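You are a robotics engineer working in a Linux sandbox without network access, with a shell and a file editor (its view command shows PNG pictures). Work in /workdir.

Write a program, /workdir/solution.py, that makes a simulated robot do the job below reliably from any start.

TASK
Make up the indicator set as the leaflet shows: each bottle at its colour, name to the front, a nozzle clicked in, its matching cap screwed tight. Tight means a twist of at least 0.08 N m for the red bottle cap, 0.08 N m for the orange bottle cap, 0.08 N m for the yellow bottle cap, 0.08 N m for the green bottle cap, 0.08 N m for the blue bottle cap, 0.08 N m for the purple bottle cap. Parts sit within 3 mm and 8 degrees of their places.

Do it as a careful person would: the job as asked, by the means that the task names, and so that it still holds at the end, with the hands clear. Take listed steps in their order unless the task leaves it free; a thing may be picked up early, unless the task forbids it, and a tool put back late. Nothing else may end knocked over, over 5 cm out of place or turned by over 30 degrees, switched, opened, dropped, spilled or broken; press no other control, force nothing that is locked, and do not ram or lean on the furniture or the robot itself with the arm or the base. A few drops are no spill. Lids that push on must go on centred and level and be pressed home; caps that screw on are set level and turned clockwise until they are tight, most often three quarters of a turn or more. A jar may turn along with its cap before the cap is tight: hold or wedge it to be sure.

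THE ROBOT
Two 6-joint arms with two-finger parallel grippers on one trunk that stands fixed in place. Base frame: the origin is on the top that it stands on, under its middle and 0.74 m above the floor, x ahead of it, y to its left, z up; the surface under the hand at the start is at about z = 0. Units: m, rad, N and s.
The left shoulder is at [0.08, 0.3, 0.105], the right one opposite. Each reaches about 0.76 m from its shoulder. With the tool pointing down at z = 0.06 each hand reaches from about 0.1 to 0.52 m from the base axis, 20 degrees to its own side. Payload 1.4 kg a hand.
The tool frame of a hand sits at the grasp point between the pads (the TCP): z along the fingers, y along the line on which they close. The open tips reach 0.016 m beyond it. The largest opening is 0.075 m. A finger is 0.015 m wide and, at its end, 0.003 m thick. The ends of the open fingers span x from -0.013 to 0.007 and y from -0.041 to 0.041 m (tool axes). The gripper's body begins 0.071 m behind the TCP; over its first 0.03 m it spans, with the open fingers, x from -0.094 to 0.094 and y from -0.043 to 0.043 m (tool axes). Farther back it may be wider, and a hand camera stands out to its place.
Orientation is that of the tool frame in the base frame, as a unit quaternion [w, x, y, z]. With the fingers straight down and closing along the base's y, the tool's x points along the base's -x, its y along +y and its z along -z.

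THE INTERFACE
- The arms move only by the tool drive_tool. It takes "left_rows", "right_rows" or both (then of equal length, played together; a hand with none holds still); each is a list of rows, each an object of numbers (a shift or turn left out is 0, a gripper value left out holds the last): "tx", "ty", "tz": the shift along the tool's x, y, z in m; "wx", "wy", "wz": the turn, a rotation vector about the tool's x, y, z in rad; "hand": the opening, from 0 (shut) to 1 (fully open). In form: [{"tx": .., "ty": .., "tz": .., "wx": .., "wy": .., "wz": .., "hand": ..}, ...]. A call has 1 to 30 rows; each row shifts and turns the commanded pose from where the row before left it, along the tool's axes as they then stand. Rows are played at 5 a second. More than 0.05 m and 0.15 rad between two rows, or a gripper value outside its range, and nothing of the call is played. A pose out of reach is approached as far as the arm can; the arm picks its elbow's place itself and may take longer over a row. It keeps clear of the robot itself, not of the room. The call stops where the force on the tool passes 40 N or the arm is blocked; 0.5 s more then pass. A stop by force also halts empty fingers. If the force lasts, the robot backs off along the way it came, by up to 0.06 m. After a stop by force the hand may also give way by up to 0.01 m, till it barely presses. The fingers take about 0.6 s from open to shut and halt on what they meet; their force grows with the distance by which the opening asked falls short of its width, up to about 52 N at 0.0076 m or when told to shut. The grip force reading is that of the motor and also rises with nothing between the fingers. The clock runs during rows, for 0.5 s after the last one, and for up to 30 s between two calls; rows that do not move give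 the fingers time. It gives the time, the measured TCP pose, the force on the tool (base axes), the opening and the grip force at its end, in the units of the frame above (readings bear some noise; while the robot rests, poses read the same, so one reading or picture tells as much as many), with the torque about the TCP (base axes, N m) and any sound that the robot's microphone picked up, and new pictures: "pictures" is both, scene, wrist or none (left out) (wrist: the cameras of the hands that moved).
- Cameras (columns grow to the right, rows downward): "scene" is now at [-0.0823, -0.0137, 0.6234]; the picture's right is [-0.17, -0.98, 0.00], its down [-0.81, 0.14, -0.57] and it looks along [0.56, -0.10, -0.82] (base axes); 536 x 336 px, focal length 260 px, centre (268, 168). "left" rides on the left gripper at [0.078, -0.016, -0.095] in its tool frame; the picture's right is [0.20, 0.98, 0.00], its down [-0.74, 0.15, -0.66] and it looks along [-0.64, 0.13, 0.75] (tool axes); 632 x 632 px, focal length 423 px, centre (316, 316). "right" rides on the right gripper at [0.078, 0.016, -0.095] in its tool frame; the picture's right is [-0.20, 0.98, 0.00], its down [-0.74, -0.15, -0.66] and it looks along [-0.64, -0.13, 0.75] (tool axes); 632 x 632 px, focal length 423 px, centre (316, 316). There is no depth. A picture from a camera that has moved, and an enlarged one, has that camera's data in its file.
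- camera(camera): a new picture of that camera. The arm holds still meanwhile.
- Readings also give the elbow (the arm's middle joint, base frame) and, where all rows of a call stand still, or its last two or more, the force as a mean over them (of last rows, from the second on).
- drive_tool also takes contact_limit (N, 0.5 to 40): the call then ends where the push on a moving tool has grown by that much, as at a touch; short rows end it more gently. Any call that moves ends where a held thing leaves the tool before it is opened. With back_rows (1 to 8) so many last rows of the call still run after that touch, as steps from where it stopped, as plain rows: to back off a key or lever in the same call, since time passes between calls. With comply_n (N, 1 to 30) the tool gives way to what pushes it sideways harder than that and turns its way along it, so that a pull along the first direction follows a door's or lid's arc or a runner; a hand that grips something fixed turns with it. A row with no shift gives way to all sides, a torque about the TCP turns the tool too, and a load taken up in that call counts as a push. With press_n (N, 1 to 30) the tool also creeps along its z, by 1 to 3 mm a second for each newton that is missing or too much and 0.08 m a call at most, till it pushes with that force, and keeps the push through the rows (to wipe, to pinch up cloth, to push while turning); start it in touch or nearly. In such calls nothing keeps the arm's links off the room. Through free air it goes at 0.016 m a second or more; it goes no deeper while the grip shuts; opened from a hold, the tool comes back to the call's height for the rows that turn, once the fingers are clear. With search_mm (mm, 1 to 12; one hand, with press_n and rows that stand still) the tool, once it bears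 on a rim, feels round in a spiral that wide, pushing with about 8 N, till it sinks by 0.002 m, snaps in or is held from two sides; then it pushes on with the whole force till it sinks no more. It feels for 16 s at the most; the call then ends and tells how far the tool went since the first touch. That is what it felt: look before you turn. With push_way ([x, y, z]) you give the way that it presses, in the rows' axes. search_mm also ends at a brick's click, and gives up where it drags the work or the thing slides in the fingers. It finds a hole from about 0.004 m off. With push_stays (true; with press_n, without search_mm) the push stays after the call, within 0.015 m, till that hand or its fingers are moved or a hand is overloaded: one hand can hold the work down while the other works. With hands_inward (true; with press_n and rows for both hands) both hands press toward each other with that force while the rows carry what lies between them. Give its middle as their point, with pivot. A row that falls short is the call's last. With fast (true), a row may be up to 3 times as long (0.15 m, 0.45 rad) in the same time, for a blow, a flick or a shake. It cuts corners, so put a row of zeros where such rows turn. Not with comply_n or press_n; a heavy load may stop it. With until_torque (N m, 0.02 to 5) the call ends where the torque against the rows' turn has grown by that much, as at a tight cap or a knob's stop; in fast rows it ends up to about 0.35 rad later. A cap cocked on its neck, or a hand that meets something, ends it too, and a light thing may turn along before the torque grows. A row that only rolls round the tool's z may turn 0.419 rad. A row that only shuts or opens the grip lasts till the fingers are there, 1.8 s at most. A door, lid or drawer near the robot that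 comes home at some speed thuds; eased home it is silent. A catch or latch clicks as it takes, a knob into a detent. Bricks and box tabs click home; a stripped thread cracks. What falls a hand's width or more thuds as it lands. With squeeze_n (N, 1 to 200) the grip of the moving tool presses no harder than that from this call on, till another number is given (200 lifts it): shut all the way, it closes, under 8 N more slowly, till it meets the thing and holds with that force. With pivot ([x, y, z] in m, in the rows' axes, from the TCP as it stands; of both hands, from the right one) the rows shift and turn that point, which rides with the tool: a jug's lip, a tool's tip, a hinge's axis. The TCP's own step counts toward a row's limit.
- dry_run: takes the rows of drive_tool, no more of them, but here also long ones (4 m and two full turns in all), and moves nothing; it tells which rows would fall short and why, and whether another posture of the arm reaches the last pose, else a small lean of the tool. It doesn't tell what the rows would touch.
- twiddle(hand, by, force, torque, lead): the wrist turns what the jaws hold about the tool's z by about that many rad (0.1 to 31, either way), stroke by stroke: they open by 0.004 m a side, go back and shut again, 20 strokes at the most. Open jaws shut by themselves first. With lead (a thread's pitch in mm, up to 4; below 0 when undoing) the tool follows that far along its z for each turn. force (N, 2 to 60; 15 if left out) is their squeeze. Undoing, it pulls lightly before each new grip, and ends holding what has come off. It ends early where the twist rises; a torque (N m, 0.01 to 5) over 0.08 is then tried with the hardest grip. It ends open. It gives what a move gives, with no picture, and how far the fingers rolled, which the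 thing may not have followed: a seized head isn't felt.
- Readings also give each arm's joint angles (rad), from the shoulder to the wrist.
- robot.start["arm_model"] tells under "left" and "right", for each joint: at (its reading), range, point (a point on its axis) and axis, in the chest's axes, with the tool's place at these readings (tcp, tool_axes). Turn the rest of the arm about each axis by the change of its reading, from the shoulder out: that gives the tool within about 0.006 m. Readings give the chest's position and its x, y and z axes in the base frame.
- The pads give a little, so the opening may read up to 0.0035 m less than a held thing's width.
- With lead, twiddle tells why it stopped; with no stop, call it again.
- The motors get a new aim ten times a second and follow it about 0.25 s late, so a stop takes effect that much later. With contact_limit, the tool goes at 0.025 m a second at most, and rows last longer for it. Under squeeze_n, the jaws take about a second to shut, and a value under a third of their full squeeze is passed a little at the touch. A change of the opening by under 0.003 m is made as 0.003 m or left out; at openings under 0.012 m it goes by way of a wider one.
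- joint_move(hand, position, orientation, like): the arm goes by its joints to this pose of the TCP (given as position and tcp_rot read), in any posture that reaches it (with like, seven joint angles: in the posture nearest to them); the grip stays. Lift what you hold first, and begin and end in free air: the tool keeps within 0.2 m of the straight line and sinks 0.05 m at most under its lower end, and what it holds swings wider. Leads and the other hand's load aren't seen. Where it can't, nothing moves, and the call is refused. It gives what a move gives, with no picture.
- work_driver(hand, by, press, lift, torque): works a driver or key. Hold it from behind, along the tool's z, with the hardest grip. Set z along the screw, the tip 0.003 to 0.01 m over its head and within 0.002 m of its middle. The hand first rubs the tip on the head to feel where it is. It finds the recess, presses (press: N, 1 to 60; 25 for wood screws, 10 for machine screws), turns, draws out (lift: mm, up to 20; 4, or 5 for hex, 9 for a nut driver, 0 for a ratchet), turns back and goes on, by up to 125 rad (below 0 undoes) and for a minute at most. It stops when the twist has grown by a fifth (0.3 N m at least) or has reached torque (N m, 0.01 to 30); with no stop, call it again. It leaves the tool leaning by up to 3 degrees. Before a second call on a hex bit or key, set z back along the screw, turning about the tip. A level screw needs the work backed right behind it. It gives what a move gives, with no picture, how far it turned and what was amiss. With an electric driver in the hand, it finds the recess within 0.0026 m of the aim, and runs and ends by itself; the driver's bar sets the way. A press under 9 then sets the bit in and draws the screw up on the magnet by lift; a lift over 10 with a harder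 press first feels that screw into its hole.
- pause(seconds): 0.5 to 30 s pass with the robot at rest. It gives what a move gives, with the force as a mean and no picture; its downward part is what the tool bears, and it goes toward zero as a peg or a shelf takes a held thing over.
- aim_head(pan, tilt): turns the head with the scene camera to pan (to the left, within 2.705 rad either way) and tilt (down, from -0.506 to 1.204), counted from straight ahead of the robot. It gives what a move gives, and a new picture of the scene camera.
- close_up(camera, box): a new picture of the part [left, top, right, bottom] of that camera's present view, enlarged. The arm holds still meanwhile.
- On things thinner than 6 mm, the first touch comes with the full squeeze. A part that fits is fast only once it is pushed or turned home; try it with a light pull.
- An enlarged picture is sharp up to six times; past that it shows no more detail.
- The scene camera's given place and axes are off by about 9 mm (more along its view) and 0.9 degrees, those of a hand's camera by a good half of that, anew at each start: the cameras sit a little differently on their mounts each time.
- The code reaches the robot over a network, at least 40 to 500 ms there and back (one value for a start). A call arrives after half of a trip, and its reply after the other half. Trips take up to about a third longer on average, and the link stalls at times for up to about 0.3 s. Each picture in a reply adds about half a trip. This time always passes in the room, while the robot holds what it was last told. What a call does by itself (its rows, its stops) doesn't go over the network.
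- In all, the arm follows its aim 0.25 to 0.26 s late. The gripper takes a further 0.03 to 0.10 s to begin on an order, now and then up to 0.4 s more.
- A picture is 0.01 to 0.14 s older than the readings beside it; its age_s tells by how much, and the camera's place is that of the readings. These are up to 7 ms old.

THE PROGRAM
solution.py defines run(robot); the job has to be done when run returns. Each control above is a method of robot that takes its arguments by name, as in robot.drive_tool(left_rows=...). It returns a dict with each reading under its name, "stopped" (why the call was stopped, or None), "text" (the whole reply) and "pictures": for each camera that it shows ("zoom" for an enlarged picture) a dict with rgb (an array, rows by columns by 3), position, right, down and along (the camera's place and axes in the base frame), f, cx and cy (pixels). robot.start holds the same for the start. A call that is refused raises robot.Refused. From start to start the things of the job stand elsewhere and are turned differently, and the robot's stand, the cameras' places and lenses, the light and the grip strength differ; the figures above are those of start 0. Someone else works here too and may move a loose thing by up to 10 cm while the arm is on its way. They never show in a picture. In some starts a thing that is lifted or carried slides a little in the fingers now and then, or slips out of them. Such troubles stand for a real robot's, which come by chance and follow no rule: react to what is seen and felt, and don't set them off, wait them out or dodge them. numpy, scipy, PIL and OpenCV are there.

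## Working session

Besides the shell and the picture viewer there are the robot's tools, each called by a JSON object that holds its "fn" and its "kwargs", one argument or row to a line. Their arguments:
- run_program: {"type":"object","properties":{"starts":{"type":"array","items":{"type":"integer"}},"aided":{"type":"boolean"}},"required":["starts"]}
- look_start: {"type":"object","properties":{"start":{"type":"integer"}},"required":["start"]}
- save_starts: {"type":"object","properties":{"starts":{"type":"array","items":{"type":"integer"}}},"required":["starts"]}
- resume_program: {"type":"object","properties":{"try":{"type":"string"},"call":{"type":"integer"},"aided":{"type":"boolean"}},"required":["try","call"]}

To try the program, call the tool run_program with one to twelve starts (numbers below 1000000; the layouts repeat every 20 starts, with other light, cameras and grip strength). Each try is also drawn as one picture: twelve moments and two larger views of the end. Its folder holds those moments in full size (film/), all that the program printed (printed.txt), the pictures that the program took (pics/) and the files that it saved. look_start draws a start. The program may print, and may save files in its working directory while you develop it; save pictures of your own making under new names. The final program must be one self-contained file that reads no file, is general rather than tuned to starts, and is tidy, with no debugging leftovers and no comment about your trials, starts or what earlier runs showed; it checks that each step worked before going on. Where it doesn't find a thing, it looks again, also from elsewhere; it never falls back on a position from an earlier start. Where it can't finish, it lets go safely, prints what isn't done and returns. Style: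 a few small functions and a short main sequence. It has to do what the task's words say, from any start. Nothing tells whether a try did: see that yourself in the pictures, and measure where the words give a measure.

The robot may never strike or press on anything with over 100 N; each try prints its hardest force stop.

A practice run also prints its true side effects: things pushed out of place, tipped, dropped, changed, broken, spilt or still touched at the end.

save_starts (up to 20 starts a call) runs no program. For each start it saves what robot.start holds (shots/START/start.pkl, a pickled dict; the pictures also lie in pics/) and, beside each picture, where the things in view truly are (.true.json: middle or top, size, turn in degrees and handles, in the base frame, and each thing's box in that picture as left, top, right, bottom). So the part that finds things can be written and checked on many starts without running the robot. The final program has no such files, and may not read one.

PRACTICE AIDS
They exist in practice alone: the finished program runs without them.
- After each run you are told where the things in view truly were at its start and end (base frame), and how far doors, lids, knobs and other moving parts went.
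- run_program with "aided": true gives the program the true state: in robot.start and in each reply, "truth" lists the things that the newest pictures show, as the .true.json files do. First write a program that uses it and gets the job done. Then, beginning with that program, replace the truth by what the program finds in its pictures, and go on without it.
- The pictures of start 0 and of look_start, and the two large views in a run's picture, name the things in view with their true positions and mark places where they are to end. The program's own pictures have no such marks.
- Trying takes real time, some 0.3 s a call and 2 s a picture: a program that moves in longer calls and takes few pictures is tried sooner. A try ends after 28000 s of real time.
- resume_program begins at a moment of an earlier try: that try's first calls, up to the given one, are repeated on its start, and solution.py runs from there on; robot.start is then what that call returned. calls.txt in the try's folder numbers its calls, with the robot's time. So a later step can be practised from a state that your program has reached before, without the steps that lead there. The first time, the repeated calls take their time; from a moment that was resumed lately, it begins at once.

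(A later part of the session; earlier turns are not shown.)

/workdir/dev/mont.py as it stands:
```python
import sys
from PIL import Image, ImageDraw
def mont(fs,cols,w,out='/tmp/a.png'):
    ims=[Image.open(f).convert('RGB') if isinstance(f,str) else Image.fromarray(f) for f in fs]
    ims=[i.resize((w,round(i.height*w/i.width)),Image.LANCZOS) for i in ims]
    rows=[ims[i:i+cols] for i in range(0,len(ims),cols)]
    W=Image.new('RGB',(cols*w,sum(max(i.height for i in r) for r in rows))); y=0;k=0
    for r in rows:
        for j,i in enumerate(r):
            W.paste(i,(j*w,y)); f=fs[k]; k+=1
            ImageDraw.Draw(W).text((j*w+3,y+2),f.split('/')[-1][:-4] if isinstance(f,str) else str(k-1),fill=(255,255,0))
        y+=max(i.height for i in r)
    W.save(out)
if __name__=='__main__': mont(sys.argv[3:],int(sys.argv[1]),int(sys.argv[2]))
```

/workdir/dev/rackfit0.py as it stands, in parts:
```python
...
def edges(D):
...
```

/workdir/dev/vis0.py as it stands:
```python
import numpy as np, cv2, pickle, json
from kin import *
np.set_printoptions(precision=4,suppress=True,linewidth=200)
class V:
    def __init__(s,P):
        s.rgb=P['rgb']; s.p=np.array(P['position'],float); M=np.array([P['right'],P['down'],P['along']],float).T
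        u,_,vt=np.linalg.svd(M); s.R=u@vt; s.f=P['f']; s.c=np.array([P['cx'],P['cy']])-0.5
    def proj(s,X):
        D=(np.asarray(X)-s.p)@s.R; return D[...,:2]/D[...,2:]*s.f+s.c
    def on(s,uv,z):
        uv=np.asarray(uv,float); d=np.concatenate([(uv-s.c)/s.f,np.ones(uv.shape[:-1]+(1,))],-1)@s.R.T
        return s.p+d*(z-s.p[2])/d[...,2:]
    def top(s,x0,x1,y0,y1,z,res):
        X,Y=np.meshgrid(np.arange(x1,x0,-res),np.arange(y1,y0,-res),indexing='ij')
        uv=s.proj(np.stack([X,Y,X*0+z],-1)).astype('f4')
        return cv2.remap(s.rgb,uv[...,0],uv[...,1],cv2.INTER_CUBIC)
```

View /tmp/a.png

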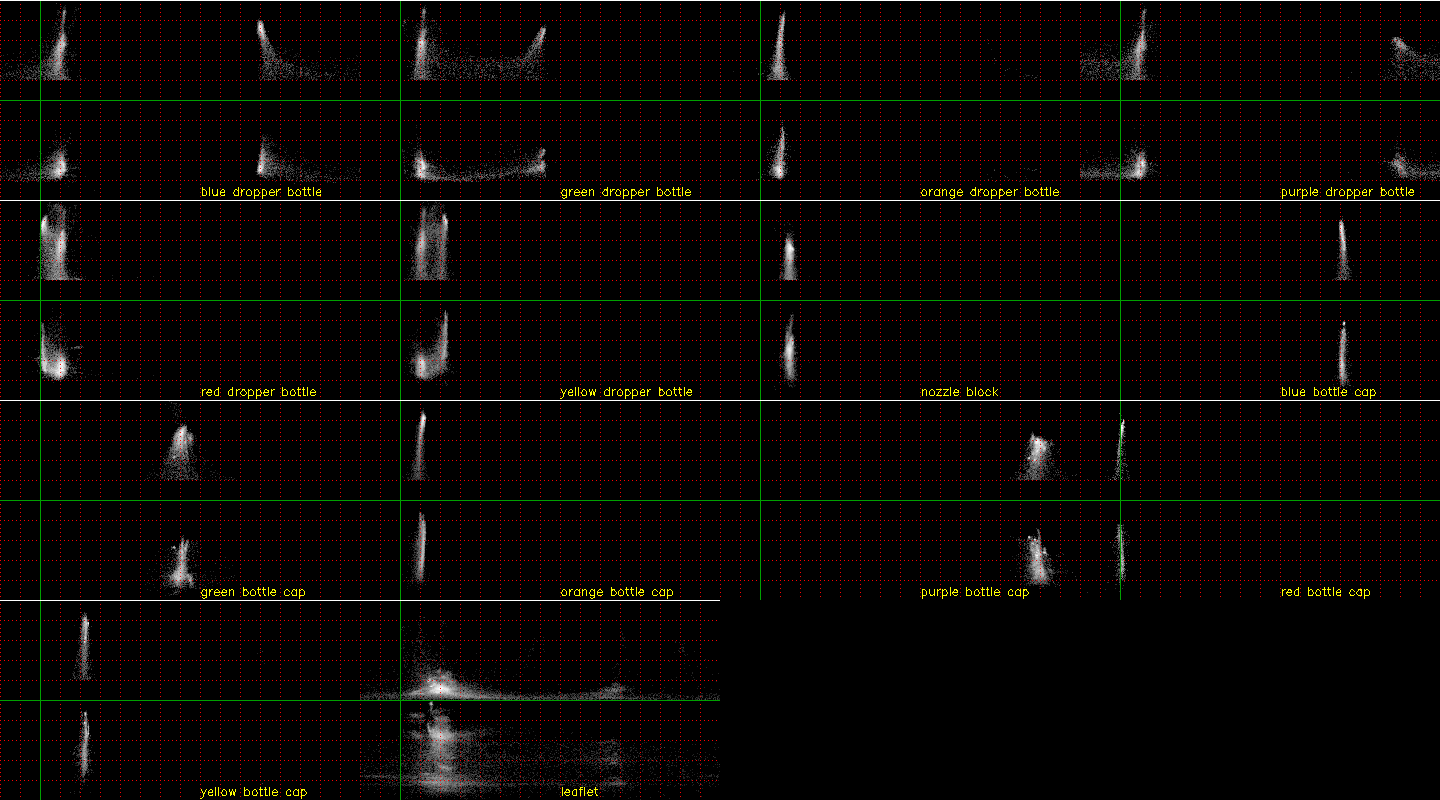

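```bash
mkdir -p /workdir/src && cd /workdir/src && cat > a_geo.py <<'E'
"""Make up the indicator set: bottles into the rack, nozzles into the bottles, caps screwed on.

Poses are 4x4 matrices in the base frame. A part's frame has its origin under its middle and z along
its axis; a bottle's name faces its -x. The parts' outlines are fitted to the camera pictures, the arms
are calibrated on the rack, and every grip and every fitting is checked before the next step.
"""
import itertools
from dataclasses import dataclass, field

import cv2
import numpy as np
from scipy.optimize import least_squares
from scipy.spatial.transform import Rotation

# ---------------------------------------------------------------- geometry

X, Y, Z = np.eye(3)
MM, DEG = 0.001, np.pi / 180


def shift(x=0.0, y=0.0, z=0.0):
    """Translation(s); the arguments may be arrays."""
    x, y, z = np.broadcast_arrays(x, y, z)
    T = np.tile(np.eye(4), x.shape + (1, 1))
    T[..., :3, 3] = np.stack([x, y, z], -1)
    return T


def turn(axis, angle):
    """Rotation(s) about the coordinate axis 0, 1 or 2."""
    T = np.tile(np.eye(4), np.shape(angle) + (1, 1))
    i, j = (axis + 1) % 3, (axis + 2) % 3
    T[..., i, i] = T[..., j, j] = np.cos(angle)
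    T[..., j, i], T[..., i, j] = np.sin(angle), -np.sin(angle)
    return T


def twist(d):
    """The pose of a shift d[:3] with a rotation vector d[3:]."""
    T = shift(*d[:3])
    T[:3, :3] = cv2.Rodrigues(np.array(d[3:6], float))[0]
    return T


def untwist(T):
    return np.concatenate([T[..., :3, 3], Rotation.from_matrix(T[..., :3, :3]).as_rotvec()], -1)


def apply(T, points):
    return points @ np.swapaxes(T[..., :3, :3], -1, -2) + T[..., None, :3, 3]


def unit(v):
    return v / (np.linalg.norm(v, axis=-1, keepdims=True) + 1e-12)


def ramp(value, low, high):
    return np.clip((value - low) / (high - low), 0, 1)


def at(T):
    return T[..., :3, 3]


def apart(A, B):
    return np.linalg.norm(at(A) - at(B), axis=-1)


def lean(T):
    return np.arccos(np.clip(T[..., 2, 2], -1, 1))


def heading(v):
    return np.arctan2(v[..., 1], v[..., 0])


inv = np.linalg.inv
DOWN = turn(1, np.pi)

# ---------------------------------------------------------------- arm kinematics

SIDE = {"left": 1, "right": -1}
UPPER_ARM, FOREARM, FOREARM_BEND, WRIST = 0.264, 0.2522, 0.2404, 0.074
SHOULDER, HAND = shift(0.02, 0, 0.105), shift(0.044, 0, 0.1663)
JOINT_LOW = np.array([-1.9, -1.2, 0.3, -1.535, -1.3, -2.059])
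JOINT_HIGH = np.array([1.9, 1.9, 3.0, 1.535, 1.3, 2.059])


def arm_base(side):
    return shift(0.06, 0.3 * SIDE[side])


def arm_frames(side, q):
    """Frames of shoulder, elbow, wrist, hand and TCP for joint angles q (..., 6)."""
    shoulder = arm_base(side) @ turn(2, q[..., 0]) @ SHOULDER @ turn(1, q[..., 1])
    elbow = shoulder @ shift(z=UPPER_ARM) @ turn(1, q[..., 2] - FOREARM_BEND)
    wrist = elbow @ shift(z=FOREARM) @ turn(1, q[..., 3] + FOREARM_BEND)
    hand = wrist @ shift(z=WRIST) @ turn(0, q[..., 4]) @ turn(2, q[..., 5])
    return shoulder, elbow, wrist, hand, hand @ HAND


def forward(side, q):
    return arm_frames(side, q)[-1]


def inverse(side, T):
    """Joint angles for TCP poses; NaN out of reach."""
    hand = inv(arm_base(side)) @ T @ inv(HAND)
    yaw = heading(at(hand))
    hand = inv(SHOULDER) @ turn(2, -yaw) @ hand
    pitch = np.arctan2(hand[..., 0, 2], hand[..., 2, 2]) % (2 * np.pi)
    swing = -np.arcsin(np.clip(hand[..., 1, 2], -1, 1))
    roll = heading((turn(0, -swing) @ turn(1, -pitch) @ hand)[..., :3, 0])
    r, z = hand[..., 0, 3] - WRIST * np.sin(pitch), hand[..., 2, 3] - WRIST * np.cos(pitch)
    cosine = (r * r + z * z - UPPER_ARM ** 2 - FOREARM ** 2) / (2 * UPPER_ARM * FOREARM)
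    bend = np.arccos(np.where(abs(cosine) < 1, cosine, np.nan))
    upper = np.arctan2(r, z) - np.arctan2(FOREARM * np.sin(bend), UPPER_ARM + FOREARM * cosine)
    elbow = bend + FOREARM_BEND
    return np.stack([yaw, upper, elbow, pitch - upper - elbow, swing, roll], -1)


def joint_room(q):
    """The angle left to the nearest joint limit."""
    return np.nan_to_num(np.minimum(q - JOINT_LOW, JOINT_HIGH - q).min(-1), nan=-1)

E
cat > b_shapes.py <<'E'

# ---------------------------------------------------------------- the things' shapes

COLOURS = ["red", "orange", "yellow", "green", "blue", "purple"]
HUES = {"red": (1, 9), "orange": (21, 8), "yellow": (46, 10), "green": (142, 28), "blue": (221, 16),
        "purple": (277, 22), "amber": (20, 12), "wood": (30, 8)}  # hue and its spread, degrees
RACK_TOP, SOCKET_FLOOR, SOCKET_PITCH = 0.022, 0.004, 0.058
BLOCK_TOP, HOLE_PITCH = 0.016, 0.045
BOTTLE_TOP, STEM, COLLAR = 0.076, 0.008, 0.008
WIDTH = {"bottle": 0.032, "nozzle": 0.015, "cap": 0.025}
HEIGHT = {"bottle": BOTTLE_TOP, "nozzle": 0.031, "cap": 0.040}
LEAFLET_LEAN = turn(1, 18 * DEG)


@dataclass
class Piece:
    """A convex piece of a thing, told from its surroundings by one feature of the picture."""
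    corners: np.ndarray
    feature: str
    normal: np.ndarray = None  # a flat piece shows only from this side
    weight: float = 1.0


def rings(*profile):
    a = np.linspace(0, 2 * np.pi, 40, endpoint=False)
    return np.vstack([np.c_[r * np.cos(a), r * np.sin(a), 0 * a + z] for r, z in profile]) * MM


def squares(*profile):
    """Squares with rounded corners, from (half width, corner radius, height) in mm."""
    a = np.repeat(np.arange(4), 5) * np.pi / 2
    b = a + np.tile(np.linspace(0, np.pi / 2, 5), 4)
    corner = np.sqrt(2) * np.c_[np.cos(a + np.pi / 4), np.sin(a + np.pi / 4)]
    return np.vstack([np.c_[corner * (h - r) + r * np.c_[np.cos(b), np.sin(b)], 0 * a + z]
                      for h, r, z in profile]) * MM


def box(xs, ys, zs):
    return np.array(list(itertools.product(xs, ys, zs))) * MM


LABEL = box([-16], [-11.5, 11.5], [24, 44])


def shape(kind, colour=None):
    if kind == "bottle":
        return [Piece(squares((15.5, 4, 0), (15.5, 4, 16)), "amber", weight=0.3),
                Piece(squares((16, 4, 16), (16, 4, 52)), colour + " sleeve"),
                Piece(squares((15.5, 4, 52), (15, 5, 57), (8, 8, 63)), "amber", weight=0.3),
                Piece(rings((8.5, 63), (8.5, 76)), "amber")]
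    if kind == "cap":
        return [Piece(rings((12.5, 0), (12.5, 23), (7, 40)), colour)]
    if kind == "nozzle":
        return [Piece(rings((5.3, 0), (5.3, 8)), "light"), Piece(rings((7.5, 8), (7.5, 16)), "light"),
                Piece(rings((4, 16), (1.6, 31)), "light")]
    if kind == "block":
        return [Piece(box([-20, 20], [-135, 135], [0, 16]), "wood")]
    if kind == "leaflet":
        return [Piece(apply(LEAFLET_LEAN, box([0], [-210, 210], [0, 280])), "light", -X)]
    top = [RACK_TOP / MM]
    tags = [Piece(box([-44, -24], (2.5 - i) * SOCKET_PITCH / MM + np.array([-20, 20]), top), c, Z)
            for i, c in enumerate(COLOURS)]
    return tags + [Piece(box([-48, 26], [-178, 178], top), "light", Z, 0.5)]


FINGER_EDGE = np.array([[-39.8, 0, -30], [-17.2, 0, 2.8], [-5.4, 0, 16], [5.2, 0, 16], [6.2, 2.4, 15.9],
                        [7.4, 6.6, -12.8], [8.5, 16.7, -40]]) * MM


def finger_pieces(opening):
    """Both fingers in the tool frame, each as its tip and its root."""
    tip = np.vstack([FINGER_EDGE[1:6], np.array([[-27.9, 0, -12.8], [7.4, 0, -12.8]]) * MM])
    root = np.vstack([tip[-3:], np.array([[-63.9, 0, -65], [9.5, 26, -65], [9.5, 0, -65]]) * MM])
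    return [Piece((part + Y * opening / 2) * [1, s, 1], "dark") for s in (1, -1) for part in (tip, root)]

E
cat > c_vision.py <<'E'

# ---------------------------------------------------------------- fitting outlines to pictures

def picture_pose(picture):
    T = shift(*picture["position"])
    T[:3, :3] = Rotation.from_matrix(np.array([picture[k] for k in ("right", "down", "along")]).T).as_matrix()
    return T


class View:
    """A picture with the pose of its camera, and a mask of what the robot hides in it."""

    def __init__(self, picture, pose, exposure=None):
        self.rgb = np.asarray(picture["rgb"], np.float32)
        self.pose, self.f = pose, picture["f"]
        self.centre = np.array([picture["cx"], picture["cy"]]) - 0.5
        self.open = np.ones(self.rgb.shape[:2], np.float32)
        self.features = {}

    def project(self, points):
        p = (points - at(self.pose)) @ self.pose[:3, :3]
        return p[..., :2] / np.maximum(p[..., 2:], 1e-3) * self.f + self.centre

    def on_level(self, uv, z):
        """Where the rays through the pixels uv meet the height z."""
        ray = np.append((uv - self.centre) / self.f, np.ones(np.shape(uv)[:-1] + (1,)), -1) @ self.pose[:3, :3].T
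        return at(self.pose) + ray * (z - self.pose[2, 3]) / np.minimum(ray[..., 2:], -1e-3)

    def pixels_per_m(self, T):
        return self.f / max((at(T) - at(self.pose)) @ self.pose[:3, 2], 0.02)

    def hide(self, points, margin=3):
        hull = cv2.convexHull(np.clip(self.project(points), -9999, 9999).astype(np.int32))
        cv2.fillConvexPoly(self.open, hull, 0)
        cv2.polylines(self.open, [hull], True, 0, 2 * margin)

    def feature(self, name):
        """An image that is higher by about 1 on a piece with this feature than beside it."""
        if name not in self.features:
            self.features[name] = self.make_feature(name).astype(np.float32)
        return self.features[name]

    def make_feature(self, name):
        smooth = cv2.GaussianBlur(self.rgb, (0, 0), 0.8)
        if name == "hsv":
            return cv2.cvtColor(smooth, cv2.COLOR_RGB2HSV)
        if name == "dark":
            return -np.log(smooth.mean(2) + 8) / 0.4
        hue, saturation, value = np.moveaxis(self.feature("hsv"), -1, 0)
        if name == "light":
            return np.log(np.maximum(smooth.min(2), 40)) / 0.2
        middle, spread = HUES[name.split()[0]]
        match = np.exp(-(((hue - middle + 180) % 360 - 180) / spread) ** 4) * ramp(value * saturation, 8, 18)
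        if name == "orange sleeve":  # of the glass's hue, but more vivid
            return match * np.minimum(value * saturation / 40, 3)
        return match * ramp(saturation, 0.25, 0.45)


def sample(image, uv):
    """Bilinear samples of an image at pixels uv (..., 2); zero outside it."""
    flat = np.clip(uv, -99, 9999).reshape(-1, 2).astype(np.float32)
    maps = np.pad(flat, ((0, -len(flat) % 256 + 256), (0, 0))).reshape(-1, 256, 2)
    values = cv2.remap(image, maps, None, cv2.INTER_LINEAR)
    return values.reshape((-1,) + image.shape[2:])[:len(flat)].reshape(uv.shape[:-1] + image.shape[2:])


@dataclass
class Outline:
    points: np.ndarray  # in the thing's frame
    normals: np.ndarray  # outward, in the picture
    features: np.ndarray
    weights: np.ndarray


def outline(pieces, T, view, count=40):
    """Points along the visible outlines of a thing's pieces at the pose T."""
    eye = at(inv(T) @ view.pose)
    hulls = []
    for piece in pieces:
        if piece.normal is None or unit(eye - piece.corners.mean(0)) @ piece.normal > 0.1:
            uv = view.project(apply(T, piece.corners))
            order = cv2.convexHull(uv.astype(np.float32), returnPoints=False)[:, 0]
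            order = np.append(order, order[0])
            step = np.diff(uv[order], axis=0)
            hulls.append((piece, order, uv[order], step, unit(step[:, ::-1] * [1, -1])))
    parts = [(np.zeros((0, 3)), np.zeros((0, 2)), np.zeros(0, str), np.zeros(0))]
    for piece, order, uv, step, normals in hulls:
        length = np.append(0, np.cumsum(np.linalg.norm(step, axis=1)))
        n = int(count * np.clip(np.ptp(piece.corners, axis=0).max() / 0.035, 0.6, 4))
        place = np.interp((np.arange(n) + 0.5) / n * length[-1], length, np.arange(len(length)))
        i = np.minimum(place.astype(int), len(step) - 1)
        points = piece.corners[order[i]] + np.diff(piece.corners[order], axis=0)[i] * (place - i)[:, None]
        pixels, keep = view.project(apply(T, points)), np.ones(n, bool)
        for other, _, other_uv, _, other_normals in hulls:
            if other is not piece and other.normal is None and piece.normal is None:
                beyond = pixels + normals[i] * 1.5
                inside = ((beyond[:, None] - other_uv[:-1]) * other_normals).sum(2).max(1) < 0
                height = other.corners[:, 2].mean()
                in_front = (height - points[:, 2]) * (eye[2] - points[:, 2]) > 0
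                facing = (points - eye)[:, :2] @ unit(eye[:2]) < -np.linalg.norm(eye[:2])
                shared = (other.corners[:, 2].min() - 1e-5 < points[:, 2]) & (points[:, 2] < other.corners[:, 2].max() + 1e-5)
                keep &= ~(inside & ((other.feature == piece.feature) | (in_front & ~(shared & facing))))
        parts.append((points[keep], normals[i][keep], np.full(keep.sum(), piece.feature),
                      np.full(keep.sum(), piece.weight)))
    return Outline(*map(np.concatenate, zip(*parts)))


def feature_values(view, line, uv):
    """Each outline point's own feature at the pixels uv (points, ..., 2)."""
    values = np.zeros(uv.shape[:-1], np.float32)
    for name in set(line.features):
        values[line.features == name] = sample(view.feature(name), uv[line.features == name])
    return values


def support(view, line, T, shifts, band):
    """How well the picture shows the outline at T moved by each of the shifts: up to 1."""
    uv = view.project(apply(T, line.points)[:, None] + shifts)
    inner, outer = uv - band * line.normals[:, None], uv + band * line.normals[:, None]
    weight = line.weights[:, None] * (sample(view.open, inner) * sample(view.open, outer) > 0.99)
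    contrast = np.clip(feature_values(view, line, inner) - feature_values(view, line, outer), -0.3, 1)
    return (contrast * weight).sum(0) / np.maximum(weight.sum(0), 0.6 * line.weights.sum() + 1e-6)


def find_edges(view, line, T, reach):
    """The edge within reach pixels of each outline point: its pixel, and whether it is found or hidden."""
    uv = view.project(apply(T, line.points))
    steps = np.arange(-reach - 3, reach + 3.1, 0.5)
    track = uv[:, None] + line.normals[:, None] * steps[:, None]
    along = line.normals[:, None, ::-1] * [1, -1]
    colours = sum(sample(view.rgb, track + k * along) for k in (-1, 0, 1)) / 3
    slope = np.linalg.norm(np.gradient(cv2.GaussianBlur(colours, (5, 1), 0), axis=1), axis=2)
    values, shown = feature_values(view, line, track), sample(view.open, track) > 0.99
    contrast = np.clip(np.roll(values, 4, 1) - np.roll(values, -4, 1), 0, 1)
    contrast *= np.roll(shown, 4, 1) & np.roll(shown, -4, 1) & (abs(steps) <= reach)
    peak = (slope >= np.roll(slope, 1, 1)) & (slope >= np.roll(slope, -1, 1))
    best = (np.sqrt(slope) * peak * contrast / (1 + (steps / reach) ** 2)).argmax(1).clip(1, len(steps) - 2)
    rows = np.arange(len(uv))
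    a, b, c = (slope[rows, best + k] for k in (-1, 0, 1))
    offset = steps[best] + 0.5 * np.clip((c - a) / (2 * (2 * b - a - c) + 1e-6), -1, 1)
    hidden = ~shown[:, abs(steps) <= 2].all(1)
    return uv + line.normals * offset[:, None], (contrast[rows, best] > 0.25) & ~hidden, hidden


@dataclass
class Fit:
    pose: np.ndarray
    score: float  # the share of the visible outline that lies on an edge
    shown: float  # the share of the outline that is visible
    information: np.ndarray = None


def fit(pieces, T, views, freedom, reach=4 * MM, tracer=outline):
    """Refine the pose T on the views' edges. The columns of freedom are its likely twists."""
    x = np.zeros(freedom.shape[1])
    for narrowing in (1, 0.7, 0.45, 0.3, 0.15, 0.1):
        pose, found = T @ twist(freedom @ x), []
        for view in views:
            line = tracer(pieces, pose, view)
            pixels = float(np.clip(np.ceil(reach * narrowing * view.pixels_per_m(pose)), 2, 40))
            if len(line.points):
                found.append((view, line, *find_edges(view, line, pose, pixels), pixels))
        if not found:
            return Fit(T, 0, 0)
        weights = np.concatenate([line.weights * ok for _, line, _, ok, _, _ in found])
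        scale = np.concatenate([np.full(len(ok), max(pixels / 4, 0.6)) for _, _, _, ok, _, pixels in found])

        def misses(x):
            moved = T @ twist(freedom @ x)
            return np.concatenate([((view.project(apply(moved, line.points)) - edges) * line.normals).sum(1)
                                   for view, line, edges, *_ in found])

        for _ in range(3):
            miss = misses(x)
            J = np.array([misses(x + 1e-3 * e) - miss for e in np.eye(len(x))]).T / 1e-3
            w = weights / (1 + (miss / scale) ** 2) ** 2 / (3 * scale) ** 2
            information = J.T @ (J * w[:, None])
            x = x - np.linalg.solve(information + np.eye(len(x)), J.T @ (miss * w) + x)
    everything = np.concatenate([line.weights for _, line, *_ in found])
    visible = everything[~np.concatenate([hidden for *_, hidden, _ in found])].sum()
    score = weights[abs(misses(x)) < 1.5].sum() / max(visible, 1)
    return Fit(T @ twist(freedom @ x), score, visible / everything.sum(), information)


def spread(shifts, turns):
    """A freedom with these deviations along (mm) and about (degrees) a thing's own axes."""
    return np.diag(np.r_[np.broadcast_to(shifts, 3) * MM, np.broadcast_to(turns, 3) * DEG])


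def spread_in(frame, T, shifts, turns):
    """A freedom for the pose T with deviations along and about the axes of another frame, about its origin."""
    F = inv(T) @ frame
    R = F[:3, :3]
    return np.block([[R, np.cross(at(F), R.T).T], [np.zeros((3, 3)), R]]) @ spread(shifts, turns)


def search(pieces, poses, view, radius, step):
    """The best supported of the poses, each slid over the table within the radius, and its support."""
    grid = np.arange(-radius, radius + 1e-6, step)
    shifts = np.array([(x, y, 0) for x in grid for y in grid])
    best = (-1, poses[0])
    for T in poses:
        line = outline(pieces, T, view, 20)
        if len(line.points):
            scores = support(view, line, T, shifts, max(1.5, 0.8 * step * view.pixels_per_m(T)))
            if scores.max() > best[0]:
                best = (scores.max(), shift(*shifts[scores.argmax()]) @ T)
    return best[::-1]


def finger_outline(opening, T, view):
    """The long edges that the fingers show to their own hand's camera."""
    points, normals = [], []
    for s, (i, n) in itertools.product((1, -1), [(0, 24), (1, 8), (3, 3), (4, 14), (5, 14)]):
        ends = (FINGER_EDGE[i:i + 2] + Y * opening / 2) * [1, s, 1]
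        points.append(np.linspace(*ends, n + 4)[2:-2])
        a, b = view.project(apply(T, ends))
        normals.append(np.tile(unit(b - a)[::-1] * [s, -s], (n, 1)))
    points = np.vstack(points)
    return Outline(points, np.vstack(normals), np.full(len(points), "dark"), np.ones(len(points)))


def nominal_mount(side):
    """The pose of a hand's camera in its tool frame, as built."""
    s = SIDE[side]
    right, along = unit(np.array([0.2027 * s, 0.9792, 0])), unit(np.array([-0.643, 0.1331 * s, 0.7542]))
    T = shift(0.078, -0.016 * s, -0.0955)
    T[:3, :3] = np.array([right, np.cross(along, right), along]).T
    return T


def fit_mount(side, pictures, opening):
    """Where a hand's camera really sits, from the fingers in its pictures."""
    views = [View(picture, nominal_mount(side)) for picture in pictures]
    line, middle = finger_outline(opening, np.eye(4), views[0]), np.zeros(3)
    for step in (3 * MM, 1.5 * MM, 0.7 * MM):
        shifts = middle + np.array(list(itertools.product(range(-7, 8), repeat=3))) * step
        middle = shifts[sum(support(v, line, np.eye(4), shifts, step * 3000) for v in views).argmax()]
    T = shift(*middle)
    found = fit(opening, T, views, spread_in(nominal_mount(side), T, 5, 0.4), 3 * MM, finger_outline)
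    return Fit(inv(found.pose) @ nominal_mount(side), found.score, found.shown)

E
cat > /workdir/dev/lib.py <<'E'
import glob,pickle,json,sys,time
for _f in sorted(glob.glob('/workdir/src/[a-y]_*.py')): exec(compile(open(_f).read(),_f,'exec'))
from PIL import Image
sys.path.insert(0,'/workdir/dev')
from mont import mont
np.set_printoptions(precision=4,suppress=True,linewidth=200)
def draw(view,items,crop=None,size=300,tracer=None):
    """items: list of (pieces,T)"""
    pts=[view.project(apply(T,(tracer or outline)(p,T,view).points)) for p,T in items]
    im=(255*(view.rgb/255.)**0.7).astype('u1'); im[(view.open<0.5)&(np.indices(view.open.shape).sum(0)%6==0)]=[0,120,255]
    if crop:
        a=np.vstack(pts[:1]); c=(a.min(0)+a.max(0))/2; h=np.ptp(a,axis=0).max()*0.5*crop; k=size/(2*h)
        im=cv2.warpAffine(im,np.array([[k,0,size/2-k*c[0]],[0,k,size/2-k*c[1]]]),(size,size),flags=cv2.INTER_CUBIC); pts=[(p-c)*k+size/2 for p in pts]
    for p in pts:
        for u in np.clip(p,-999,9999): cv2.circle(im,tuple((u*16).astype(int)),14,(0,255,255),-1,cv2.LINE_AA,4)
    return im
E
cd /workdir/dev; cat > dims1.py <<'E'
from lib import *
import vis0
VS=pickle.load(open('/tmp/VS.pkl','rb'))
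def mk(v):
    T=shift(*v.p); T[:3,:3]=v.R; return View(dict(rgb=v.rgb,f=v.f,cx=v.c[0]+.5,cy=v.c[1]+.5),T)
VS=[mk(v) for v in VS]
def lying(kind,p,a): return shift(p[0],p[1],WIDTH[kind]/2)@turn(2,a)@turn(1,np.pi/2)@shift(z=-HEIGHT[kind]/2)
jobs=[(i,'cap','purple',[lying('cap',(.353,-.251),a*DEG) for a in range(0,360,15)]) for i in (0,1,2)]+[(5,'cap','green',[shift(.4,-.37)])]
jobs+=[(i,'nozzle',None,[lying('nozzle',(.41,-.168),a*DEG) for a in range(0,360,15)]) for i in (3,4)]
jobs+=[(i,'bottle','blue',[shift(.376,.157)@turn(2,5*DEG)]) for i in (8,9)]+[(i,'bottle','orange',[shift(.194,.173)@turn(2,27*DEG)]) for i in (10,11,12)]
ims=[];R=[]
for i,k,c,Ts in jobs:
    t=time.time(); T,s=search(shape(k,c),Ts,VS[i],0.012,0.0015); t1=time.time(); f=fit(shape(k,c),T,[VS[i]],spread(4,5)); R.append((i,k,c,f.pose))
    print(i,k,'%.2f %.2f'%(s,f.score),(at(f.pose@shift(z=HEIGHT[k]/2))*1000).round(1),(lean(f.pose)/DEG).round(1),'%.2f %.2f'%(t1-t,time.time()-t1)); ims.append(draw(VS[i],[(shape(k,c),f.pose)],1.25,380))
pickle.dump((R,),open('/tmp/R.pkl','wb'))
mont(ims,4,380)
for i in range(0,20,3):
    s=pickle.load(open(f'../shots/{i}/start.pkl','rb'))
    for h in SIDE:
        t=time.time(); f=fit_mount(h,[s['pictures'][h]],0.075); print(i,h,'%.2f'%f.score,(untwist(inv(nominal_mount(h))@f.pose)*([1000]*3+[57.3]*3)).round(1),'%.1f'%(time.time()-t))
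E
python3 dims1.py
```

```text
0 cap 0.79 0.82 [ 344.2 -255.2   12.8] 92.3 0.08 0.01
1 cap 0.82 0.71 [ 344.9 -254.7   11.8] 91.5 0.07 0.01
2 cap 0.62 0.80 [ 344.8 -254.8   12.3] 88.8 0.07 0.01
5 cap 1.00 0.89 [ 388.2 -375.3   20.4] 2.6 0.02 0.01
3 nozzle 0.96 0.74 [ 401.4 -172.6    7.9] 88.4 0.05 0.02
4 nozzle 0.86 0.41 [ 403.3 -174.2    6.8] 89.9 0.06 0.02
8 bottle 0.62 0.53 [374.9 153.2  37.3] 0.6 0.08 0.03
9 bottle 0.57 0.57 [375.5 153.7  37.1] 1.3 0.08 0.03
10 bottle 0.70 0.60 [193.1 170.7  37.9] 0.5 0.08 0.03
11 bottle 0.71 0.59 [191.6 169.1  37.3] 0.5 0.08 0.02
12 bottle 0.75 0.65 [192.6 172.7  38.1] 0.4 0.07 0.02
0 left 0.96 [-0.3 -0.9  6.3  0.2 -0.1 -0.2] 0.2
0 right 0.90 [1.5 0.1 2.8 0.  0.2 0.4] 0.2
3 left 0.94 [-3.3  5.1 11.3 -0.1 -0.1 -0.4] 0.2
3 right 0.89 [-4.5  4.1 -6.2  0.   0.   0. ] 0.2
6 left 0.92 [ 0.3  4.1  3.8 -0.2 -0.1 -0.2] 0.2
6 right 0.97 [ 1.1 -1.1 12.3 -0.1  0.1  0.2] 0.2
9 left 0.94 [-6.7 -4.7 -2.1 -0.  -0.1 -0.3] 0.2
9 right 0.96 [ 3.4 -2.8  1.6  0.1  0.2  0.2] 0.2
12 left 1.00 [-0.7 -2.2  6.2  0.1 -0.3 -0.6] 0.2
12 right 0.96 [ 2.1  2.2 -0.5  0.2  0.1  0.4] 0.2
15 left 0.96 [-4.8 -0.   2.1 -0.1 -0.2 -0.3] 0.2
15 right 0.92 [-1.9  3.3  9.5  0.1  0.   0.1] 0.2
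18 left 0.90 [-5.5  3.2 -1.8  0.1 -0.1 -0.3] 0.2
18 right 1.00 [-1.6  2.4 12.6  0.2 -0.  -0.1] 0.2
```

View /tmp/a.png

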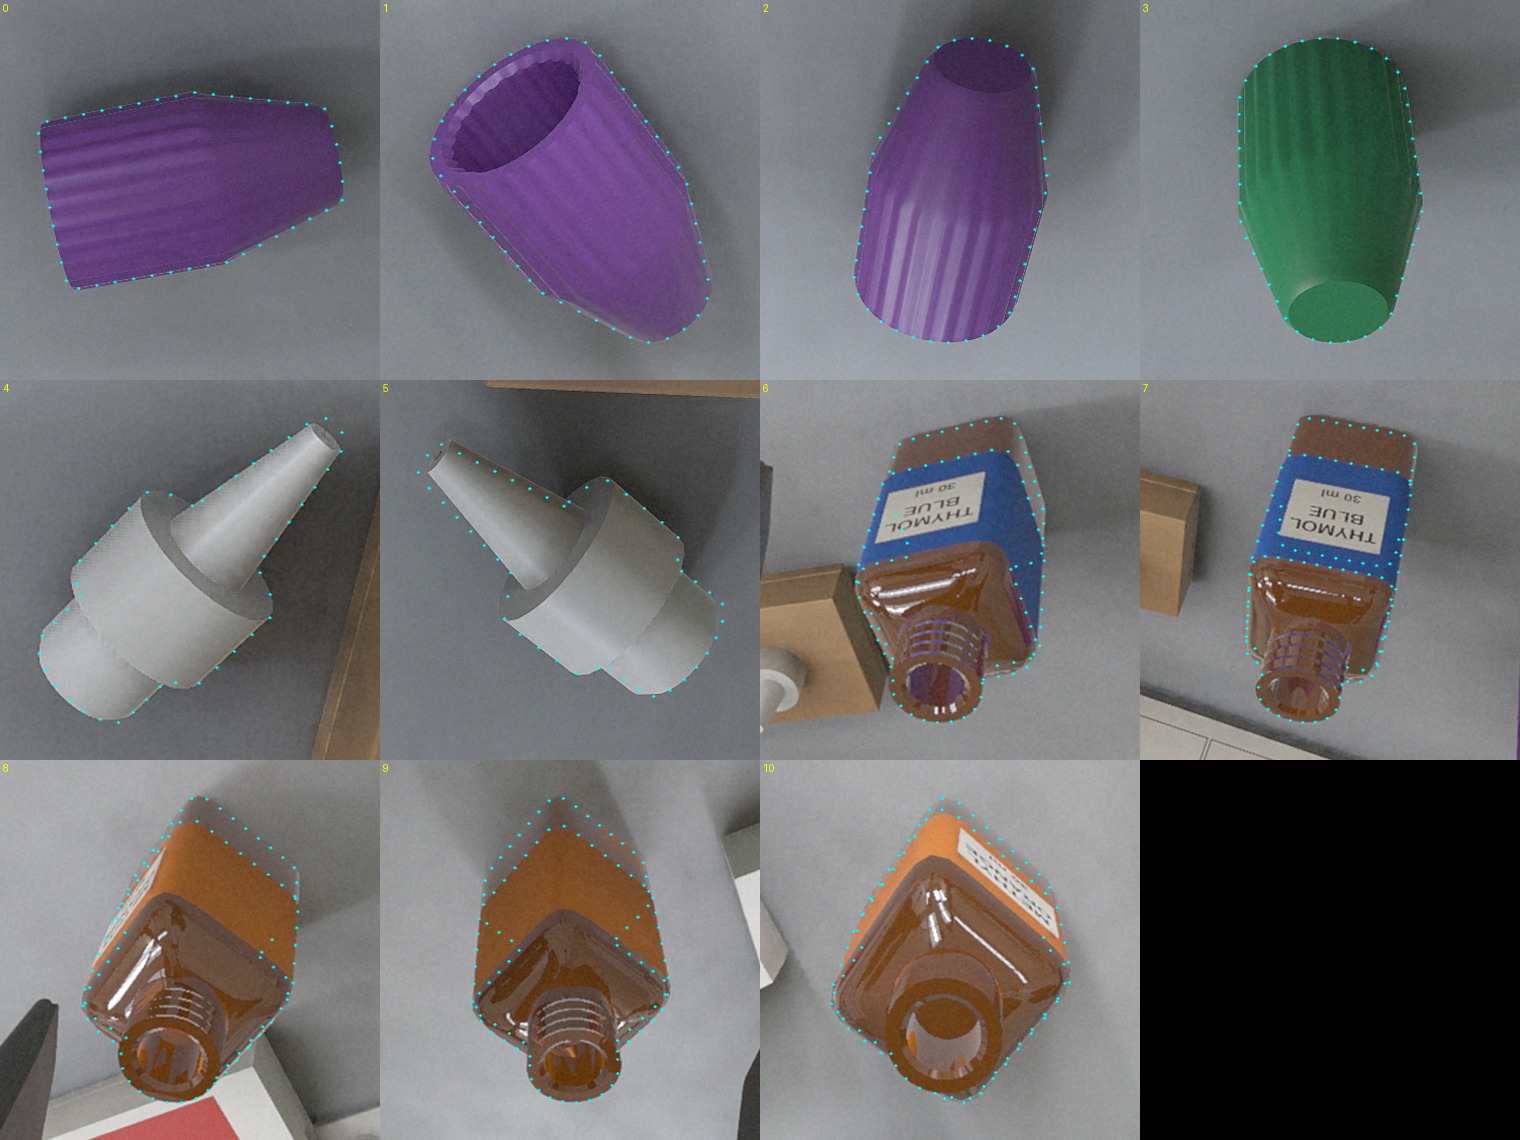

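```bash
cd /workdir/src && python3 - <<'E'
s=open('c_vision.py').read()
a=s.index("        pixels, keep = view.project"); b=s.index("    return Outline(*map(np.concatenate")
s=s[:a]+'''        normal, keep = normals[i], np.ones(n, bool)
        features, weights = np.full(n, piece.feature, object), np.full(n, piece.weight)
        beyond = view.project(apply(T, points)) + normal
        for other, _, other_uv, _, other_normals in hulls:
            if other is piece or other.normal is not None:
                continue
            inside = ((beyond[:, None] - other_uv[:-1]) * other_normals).sum(2).max(1) < 0
            mine, its = piece.corners[:, 2].mean(), other.corners[:, 2].mean()
            if other.feature == piece.feature or (its - mine) * (eye[2] - (its + mine) / 2) > 0:
                keep &= ~inside
            elif other.weight > piece.weight:  # the piece behind shows this edge better
                features[inside], weights[inside], normal[inside] = other.feature, other.weight, -normals[i][inside]
        parts.append((points[keep], normal[keep], features[keep], weights[keep]))
'''+s[b:]
s=s.replace("np.zeros(0, str)","np.zeros(0, object)")
s=s.replace("        return match * ramp(saturation, 0.25, 0.45)","        return match * (ramp(saturation, 0.15, 0.35) if name == \"amber\" else ramp(saturation, 0.25, 0.45))")
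open('c_vision.py','w').write(s)
E
cd /workdir/dev; cat > dims2.py <<'E'
from lib import *
import vis0
from scipy.optimize import minimize
VS=pickle.load(open('/tmp/VS.pkl','rb')); R,=pickle.load(open('/tmp/R.pkl','rb'))
def mk(v):
    T=shift(*v.p); T[:3,:3]=v.R; return View(dict(rgb=v.rgb,f=v.f,cx=v.c[0]+.5,cy=v.c[1]+.5),T)
VS=[mk(v) for v in VS]
def sh(kind,c,d):
    if kind=='cap': return [Piece(rings((d[0],0),(d[1],d[2]),(d[3],40)),c)]
    if kind=='nozzle': return [Piece(rings((d[0],0),(d[1],d[2])),'light'),Piece(rings((7.5,d[2]),(7.5,d[3])),'light'),Piece(rings((d[4],d[3]),(d[5],d[6])),'light')]
    return [Piece(squares((d[0],d[1],0),(d[0],d[1],d[2])),'amber',weight=.3),Piece(squares((16,d[1],d[2]),(16,d[1],d[3])),c+' sleeve'),
      Piece(squares((d[4],d[1],d[3]),(d[4],d[1],d[5]),(8,8,63)),'amber',weight=.3),Piece(rings((d[6],63),(d[6],76)),'amber')]
ims=[]
for kind,d0 in [('cap',[12.5,12.5,23,7]),('nozzle',[5.3,5.3,8,16,4,1.6,31]),('bottle',[15.5,4,16,52,15.5,55,8.5])]:
    J=[[i,c,T] for i,k,c,T in R if k==kind]; d=np.array(d0,float)
    for reach in (12,9,6,4,3,3):
        ob=[]
        for j in J:
            i,c,T=j; l=outline(sh(kind,c,d),T,VS[i],60); e,ok,_=find_edges(VS[i],l,T,reach)
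            P0=np.vstack([p.corners for p in sh(kind,c,d)])
            dP=[]
            for k in range(len(d)):
                P1=np.vstack([p.corners for p in sh(kind,c,d+np.eye(len(d))[k]*1.0)])-P0
                # displacement field: interpolate between the two corners that span each point
                D=[]
                for p in l.points:
                    A=P0[np.argsort(np.linalg.norm(P0-p,axis=1))[0]]; ia=np.argmin(np.linalg.norm(P0-p,axis=1)); v=P0-A; t=((p-A)@v.T)/((v*v).sum(1)+1e-15); err=np.linalg.norm(A+v*t[:,None]-p,axis=1)+1e-3*((t<0)|(t>1)); ib=err.argmin()
                    D.append(P1[ia]*(1-t[ib])+P1[ib]*t[ib])
                dP.append(D)
            ob.append((l,e,ok,np.array(dP)))
        def res(x):
            out=[]
            for n,((i,c,T),(l,e,ok,dP)) in enumerate(zip(J,ob)):
                y=x[len(d)+6*n:][:6]; Tn=T@twist(y*[.002,.002,.002,.05,.05,.05])
                out.append(((VS[i].project(apply(Tn,l.points+np.tensordot(x[:len(d)],dP,1)))-e)*l.normals).sum(1)*ok/(reach/4))
            return np.r_[np.concatenate(out),x*0.5]
        x=least_squares(res,np.zeros(len(d)+6*len(J)),loss='cauchy').x; d=d+x[:len(d)]
        for n,j in enumerate(J): j[2]=j[2]@twist(x[len(d)+6*n:][:6]*[.002,.002,.002,.05,.05,.05])
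    print(kind,d.round(2),[(at(T@shift(z=HEIGHT[kind]/2))*1000).round(1) for _,_,T in J])
    ims+=[draw(VS[i],[(sh(kind,c,d),T)],1.2,300) for i,c,T in J]
mont(ims[4:],4,300)
E
python3 dims2.py
```

```text
cap [12.71 12.66 21.58  7.18] [array([ 344.8, -254.9,   11.9]), array([ 345.2, -253.9,   10.6]), array([ 344.9, -255. ,   12. ]), array([ 388.9, -375.6,   19.7])]
nozzle [ 5.41  5.68  7.68 16.02  4.29  1.63 30.27] [array([ 400.6, -173. ,    9.3]), array([ 403.4, -174. ,    7.2])]
bottle [15.43  5.38 17.59 52.25 15.66 54.7   8.82] [array([373.5, 153.5,  38.4]), array([374.9, 153.5,  36.8]), array([191.9, 171.8,  40. ]), array([192.6, 171.6,  40.6]), array([192.3, 172. ,  39.4])]
```

View /tmp/a.png

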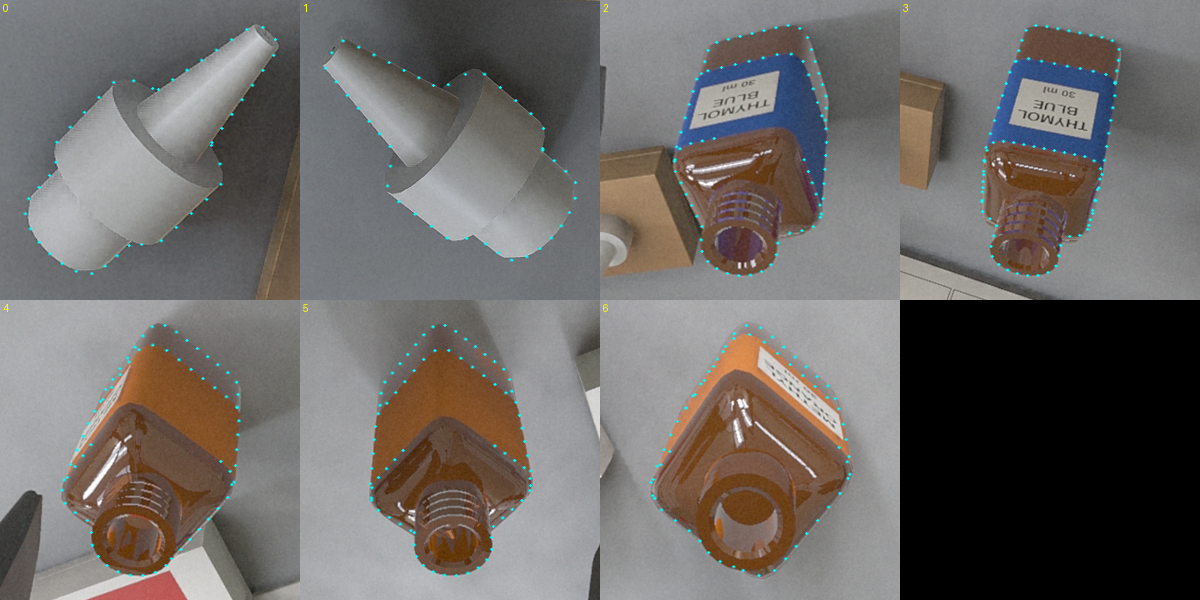

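```bash
cd /workdir/src && python3 - <<'E'
s=open('b_shapes.py').read()
s=s.replace("squares((15.5, 4, 0), (15.5, 4, 16))","squares((15.5, 5, 0), (15.5, 5, 17.3))").replace("squares((16, 4, 16), (16, 4, 52))","squares((16, 5, 17.3), (16, 5, 52))")
s=s.replace("squares((15.5, 4, 52), (15, 5, 57), (8, 8, 63))","squares((15.8, 5, 52), (15.6, 5, 54.7), (8, 8, 63))").replace("rings((8.5, 63), (8.5, 76))","rings((8.8, 63), (8.8, 76))")
s=s.replace("rings((12.5, 0), (12.5, 23), (7, 40))","rings((12.6, 0), (12.6, 21.7), (7.1, 40))")
s=s.replace("rings((5.3, 0), (5.3, 8))","rings((5.4, 0), (5.6, 8))").replace("rings((4, 16), (1.6, 31))","rings((4.3, 16), (1.6, 30.5))")
s=s.replace("[24, 44]","[26, 45]")
open('b_shapes.py','w').write(s)
E
cd /workdir/dev; cat > cal1.py <<'E'
from lib import *
L=pickle.load(open('../runs/005_start5/log.pkl','rb')); S=pickle.load(open('../shots/5/start.pkl','rb'))
def reading(r,h):
    T=shift(*r[h+'_position']); T[:3,:3]=Rotation.from_quat(np.roll(r[h+'_tcp_rot'],-1)).as_matrix(); return T
rack=shift(0.272,-0.016); D={}
for h in SIDE:
    E=[e for e in L if e['name']=='camera' and e['args']['camera']==h]
    m=fit_mount(h,[e['reply']['pictures'][h] for e in E[:3]],0.075); print(m.score,(untwist(inv(nominal_mount(h))@m.pose)*([1000]*3+[57.3]*3)).round(2))
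    Q=[];C=[];sg=[]; qp=inverse(h,reading(S,h))
    for e in E:
        T=reading(e['state'],h); v=View(e['reply']['pictures'][h],T@m.pose)
        for p in finger_pieces(0.075): v.hide(apply(T,p.corners))
        sh=shape('rack'); R,s=search(sh[:6],[rack@turn(2,a*DEG) for a in range(-8,9,2)],v,0.024,0.003)
        f=fit(sh[:6],R,[v],spread_in(T,R,8,4),8*MM); f=fit(sh,f.pose,[v],spread_in(T,f.pose,8,4),2*MM)
        q=inverse(h,T); Q.append(q); C.append(inv(f.pose)@T); sg.append(np.sign(q-qp)); qp=q
        if f.score<0.8: print(e['n'],s,f.score,f.shown)
    D[h]=(np.array(Q),np.array(C),np.array(sg))
pickle.dump(D,open('/tmp/D5.pkl','wb'))
E
python3 cal1.py; cat > cal2.py <<'E'
from lib import *
D=pickle.load(open('/tmp/D5.pkl','rb'))
def levers(h,q,c=(0.008,0,0.06)):
    s,e,w,hand,_=arm_frames(h,q); com=at(hand@shift(*c))
    ax=[s[...,:3,1]]*3+[(hand@turn(2,-q[...,5]))[...,:3,0]]
    l=[(np.cross(com-at(F),-Z)*a).sum(-1) for F,a in zip((s,e,w,hand),ax)]
    return np.stack([0*l[0]]+l+[0*l[0]],-1)
for name,on in [('off',[0,0,0,0,0]),('+base',[1,0,0,0,0]),('+flex',[1,1,0,0,0]),('+lash',[1,1,1,0,0]),('+dir',[1,1,1,1,0]),('+tool',[1,1,1,1,1])]:
  for h in SIDE:
    Q,C,sg=D[h]
    def res(x,pr=True):
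        lv=levers(h,Q,(0.008+x[33]*0.005,0,0.06))
        q=Q+x[:6]*2*DEG+on[1]*x[9:15]*0.04*lv+on[2]*x[15:21]*0.3*DEG*np.tanh(lv/0.003)-on[3]*x[21:27]*.3*DEG*sg
        T=shift(*(on[0]*x[6:9]*0.008))@forward(h,q)@twist(on[4]*x[27:33]*[.001,.001,.001,.005,.005,.005])
        r=untwist(inv(shift(0.272,-0.016)@C)@T)*([1000]*3+[57.3]*3)
        return np.r_[(r/[.4,.4,.4,.2,.2,.2]).ravel(),x] if pr else r
    x=least_squares(res,np.zeros(34)).x; r=res(x,False)
    print(name,h,np.sqrt((r**2).mean(0)).round(2),'off',(x[:6]*2).round(1),'base',(x[6:9]*8).round(1))
    if name in('+dir','+tool'): print('     flex',(x[9:15]*.04).round(3),'lash',(x[15:21]*.3).round(2),'dir',(x[21:27]*.3).round(2),'tool',x[27:34].round(1))
E
python3 cal2.py
```

```text
0.9338624338624338 [-2.47  1.88 -2.57 -0.01 -0.39 -0.91]
99 0.676897844626117 0.7899159663865546 0.68
102 0.4273210638543455 0.6470588235294118 0.85
115 0.637607381829331 0.7995951417004049 0.7057142857142857
119 0.4729468297766976 0.6772151898734177 0.9028571428571428
137 0.6801458292236898 0.7901234567901234 0.81
140 0.37478668415847055 0.6189189189189189 0.5285714285714286
143 0.5564601215545729 0.7341040462427746 0.4942857142857143
150 0.5530179709234496 0.7893738140417458 0.7528571428571429
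157 0.46878179186905705 0.6888888888888889 0.9642857142857143
161 0.4814767103169053 0.6198083067092651 0.8942857142857142
0.9862258953168044 [-6.52  1.9  16.92  0.15  0.02  0.07]
off left [1.45 1.32 1.75 0.4  0.46 0.37] off [-1.  -0.5  0.6  0.   1.9  0.3] base [0. 0. 0.]
off right [1.29 1.44 1.96 0.27 0.25 0.22] off [ 0.  -1.   1.1  2.   1.6  4.4] base [0. 0. 0.]
+base left [0.87 0.89 0.85 0.31 0.23 0.25] off [ 0.7  0.   0.2 -0.2  2.   1.8] base [-9.7 -2.9  0.7]
+base right [0.73 0.83 0.59 0.22 0.27 0.18] off [ 0.4 -0.1  0.5  1.4  1.5  4.7] base [-2.2 -6.1  1.3]
+flex left [0.7  0.55 0.58 0.28 0.19 0.23] off [ 0.6 -1.5  0.4 -0.2  2.   1.8] base [-8.6 -4.3  0.4]
+flex right [0.59 0.54 0.5  0.2  0.25 0.17] off [ 0.4 -0.7 -0.   1.5  1.5  4.7] base [-1.8 -5.7  0.8]
+lash left [0.64 0.46 0.54 0.28 0.21 0.23] off [ 0.7 -1.8  0.7 -0.3  2.   1.9] base [-8.3 -5.   0.5]
+lash right [0.55 0.42 0.51 0.16 0.23 0.17] off [ 0.3 -0.8  0.2  1.4  1.5  4.6] base [-1.8 -5.1  0.8]
+dir left [0.29 0.47 0.57 0.28 0.21 0.18] off [ 0.5 -1.3  0.1 -0.2  1.9  1.8] base [-8.6 -3.7  0.6]
     flex [ 0.     0.055  0.02   0.05   0.037 -0.   ] lash [ 0.   -0.03  0.    0.07  0.18  0.  ] dir [ 0.13 -0.01  0.    0.    0.03 -0.02] tool [ 0.   0.   0.   0.   0.   0.  -1.2]
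+dir right [0.23 0.39 0.46 0.15 0.21 0.12] off [ 0.3 -0.3 -0.3  1.3  1.5  4.6] base [-2.4 -5.7  1.3]
     flex [ 0.     0.015  0.043  0.023 -0.002 -0.   ] lash [-0.   -0.01 -0.01  0.22  0.18 -0.  ] dir [ 0.14 -0.02  0.02  0.01  0.04  0.04] tool [ 0.   0.   0.   0.   0.   0.  -1.7]
+tool left [0.32 0.41 0.53 0.19 0.22 0.15] off [ 0.7 -0.6  0.2 -0.2  2.1  1.9] base [-9.3 -3.8  1.2]
     flex [ 0.     0.037  0.007  0.048  0.041 -0.   ] lash [ 0.   -0.01  0.    0.08  0.12  0.  ] dir [ 0.14 -0.02 -0.01 -0.01  0.06 -0.03] tool [ 0.1 -0.3 -0.4 -1.1 -0.3  0.2 -0.5]
+tool right [0.18 0.33 0.38 0.15 0.16 0.11] off [ 0.3 -0.7  0.2  1.1  1.5  4.5] base [-2.  -5.5  1.4]
     flex [0.    0.026 0.035 0.035 0.004 0.   ] lash [ 0.   -0.01  0.    0.17  0.18  0.  ] dir [0.14 0.02 0.05 0.03 0.03 0.03] tool [-0.1  0.3 -0.4  0.   0.8  0.3 -1.5]
```

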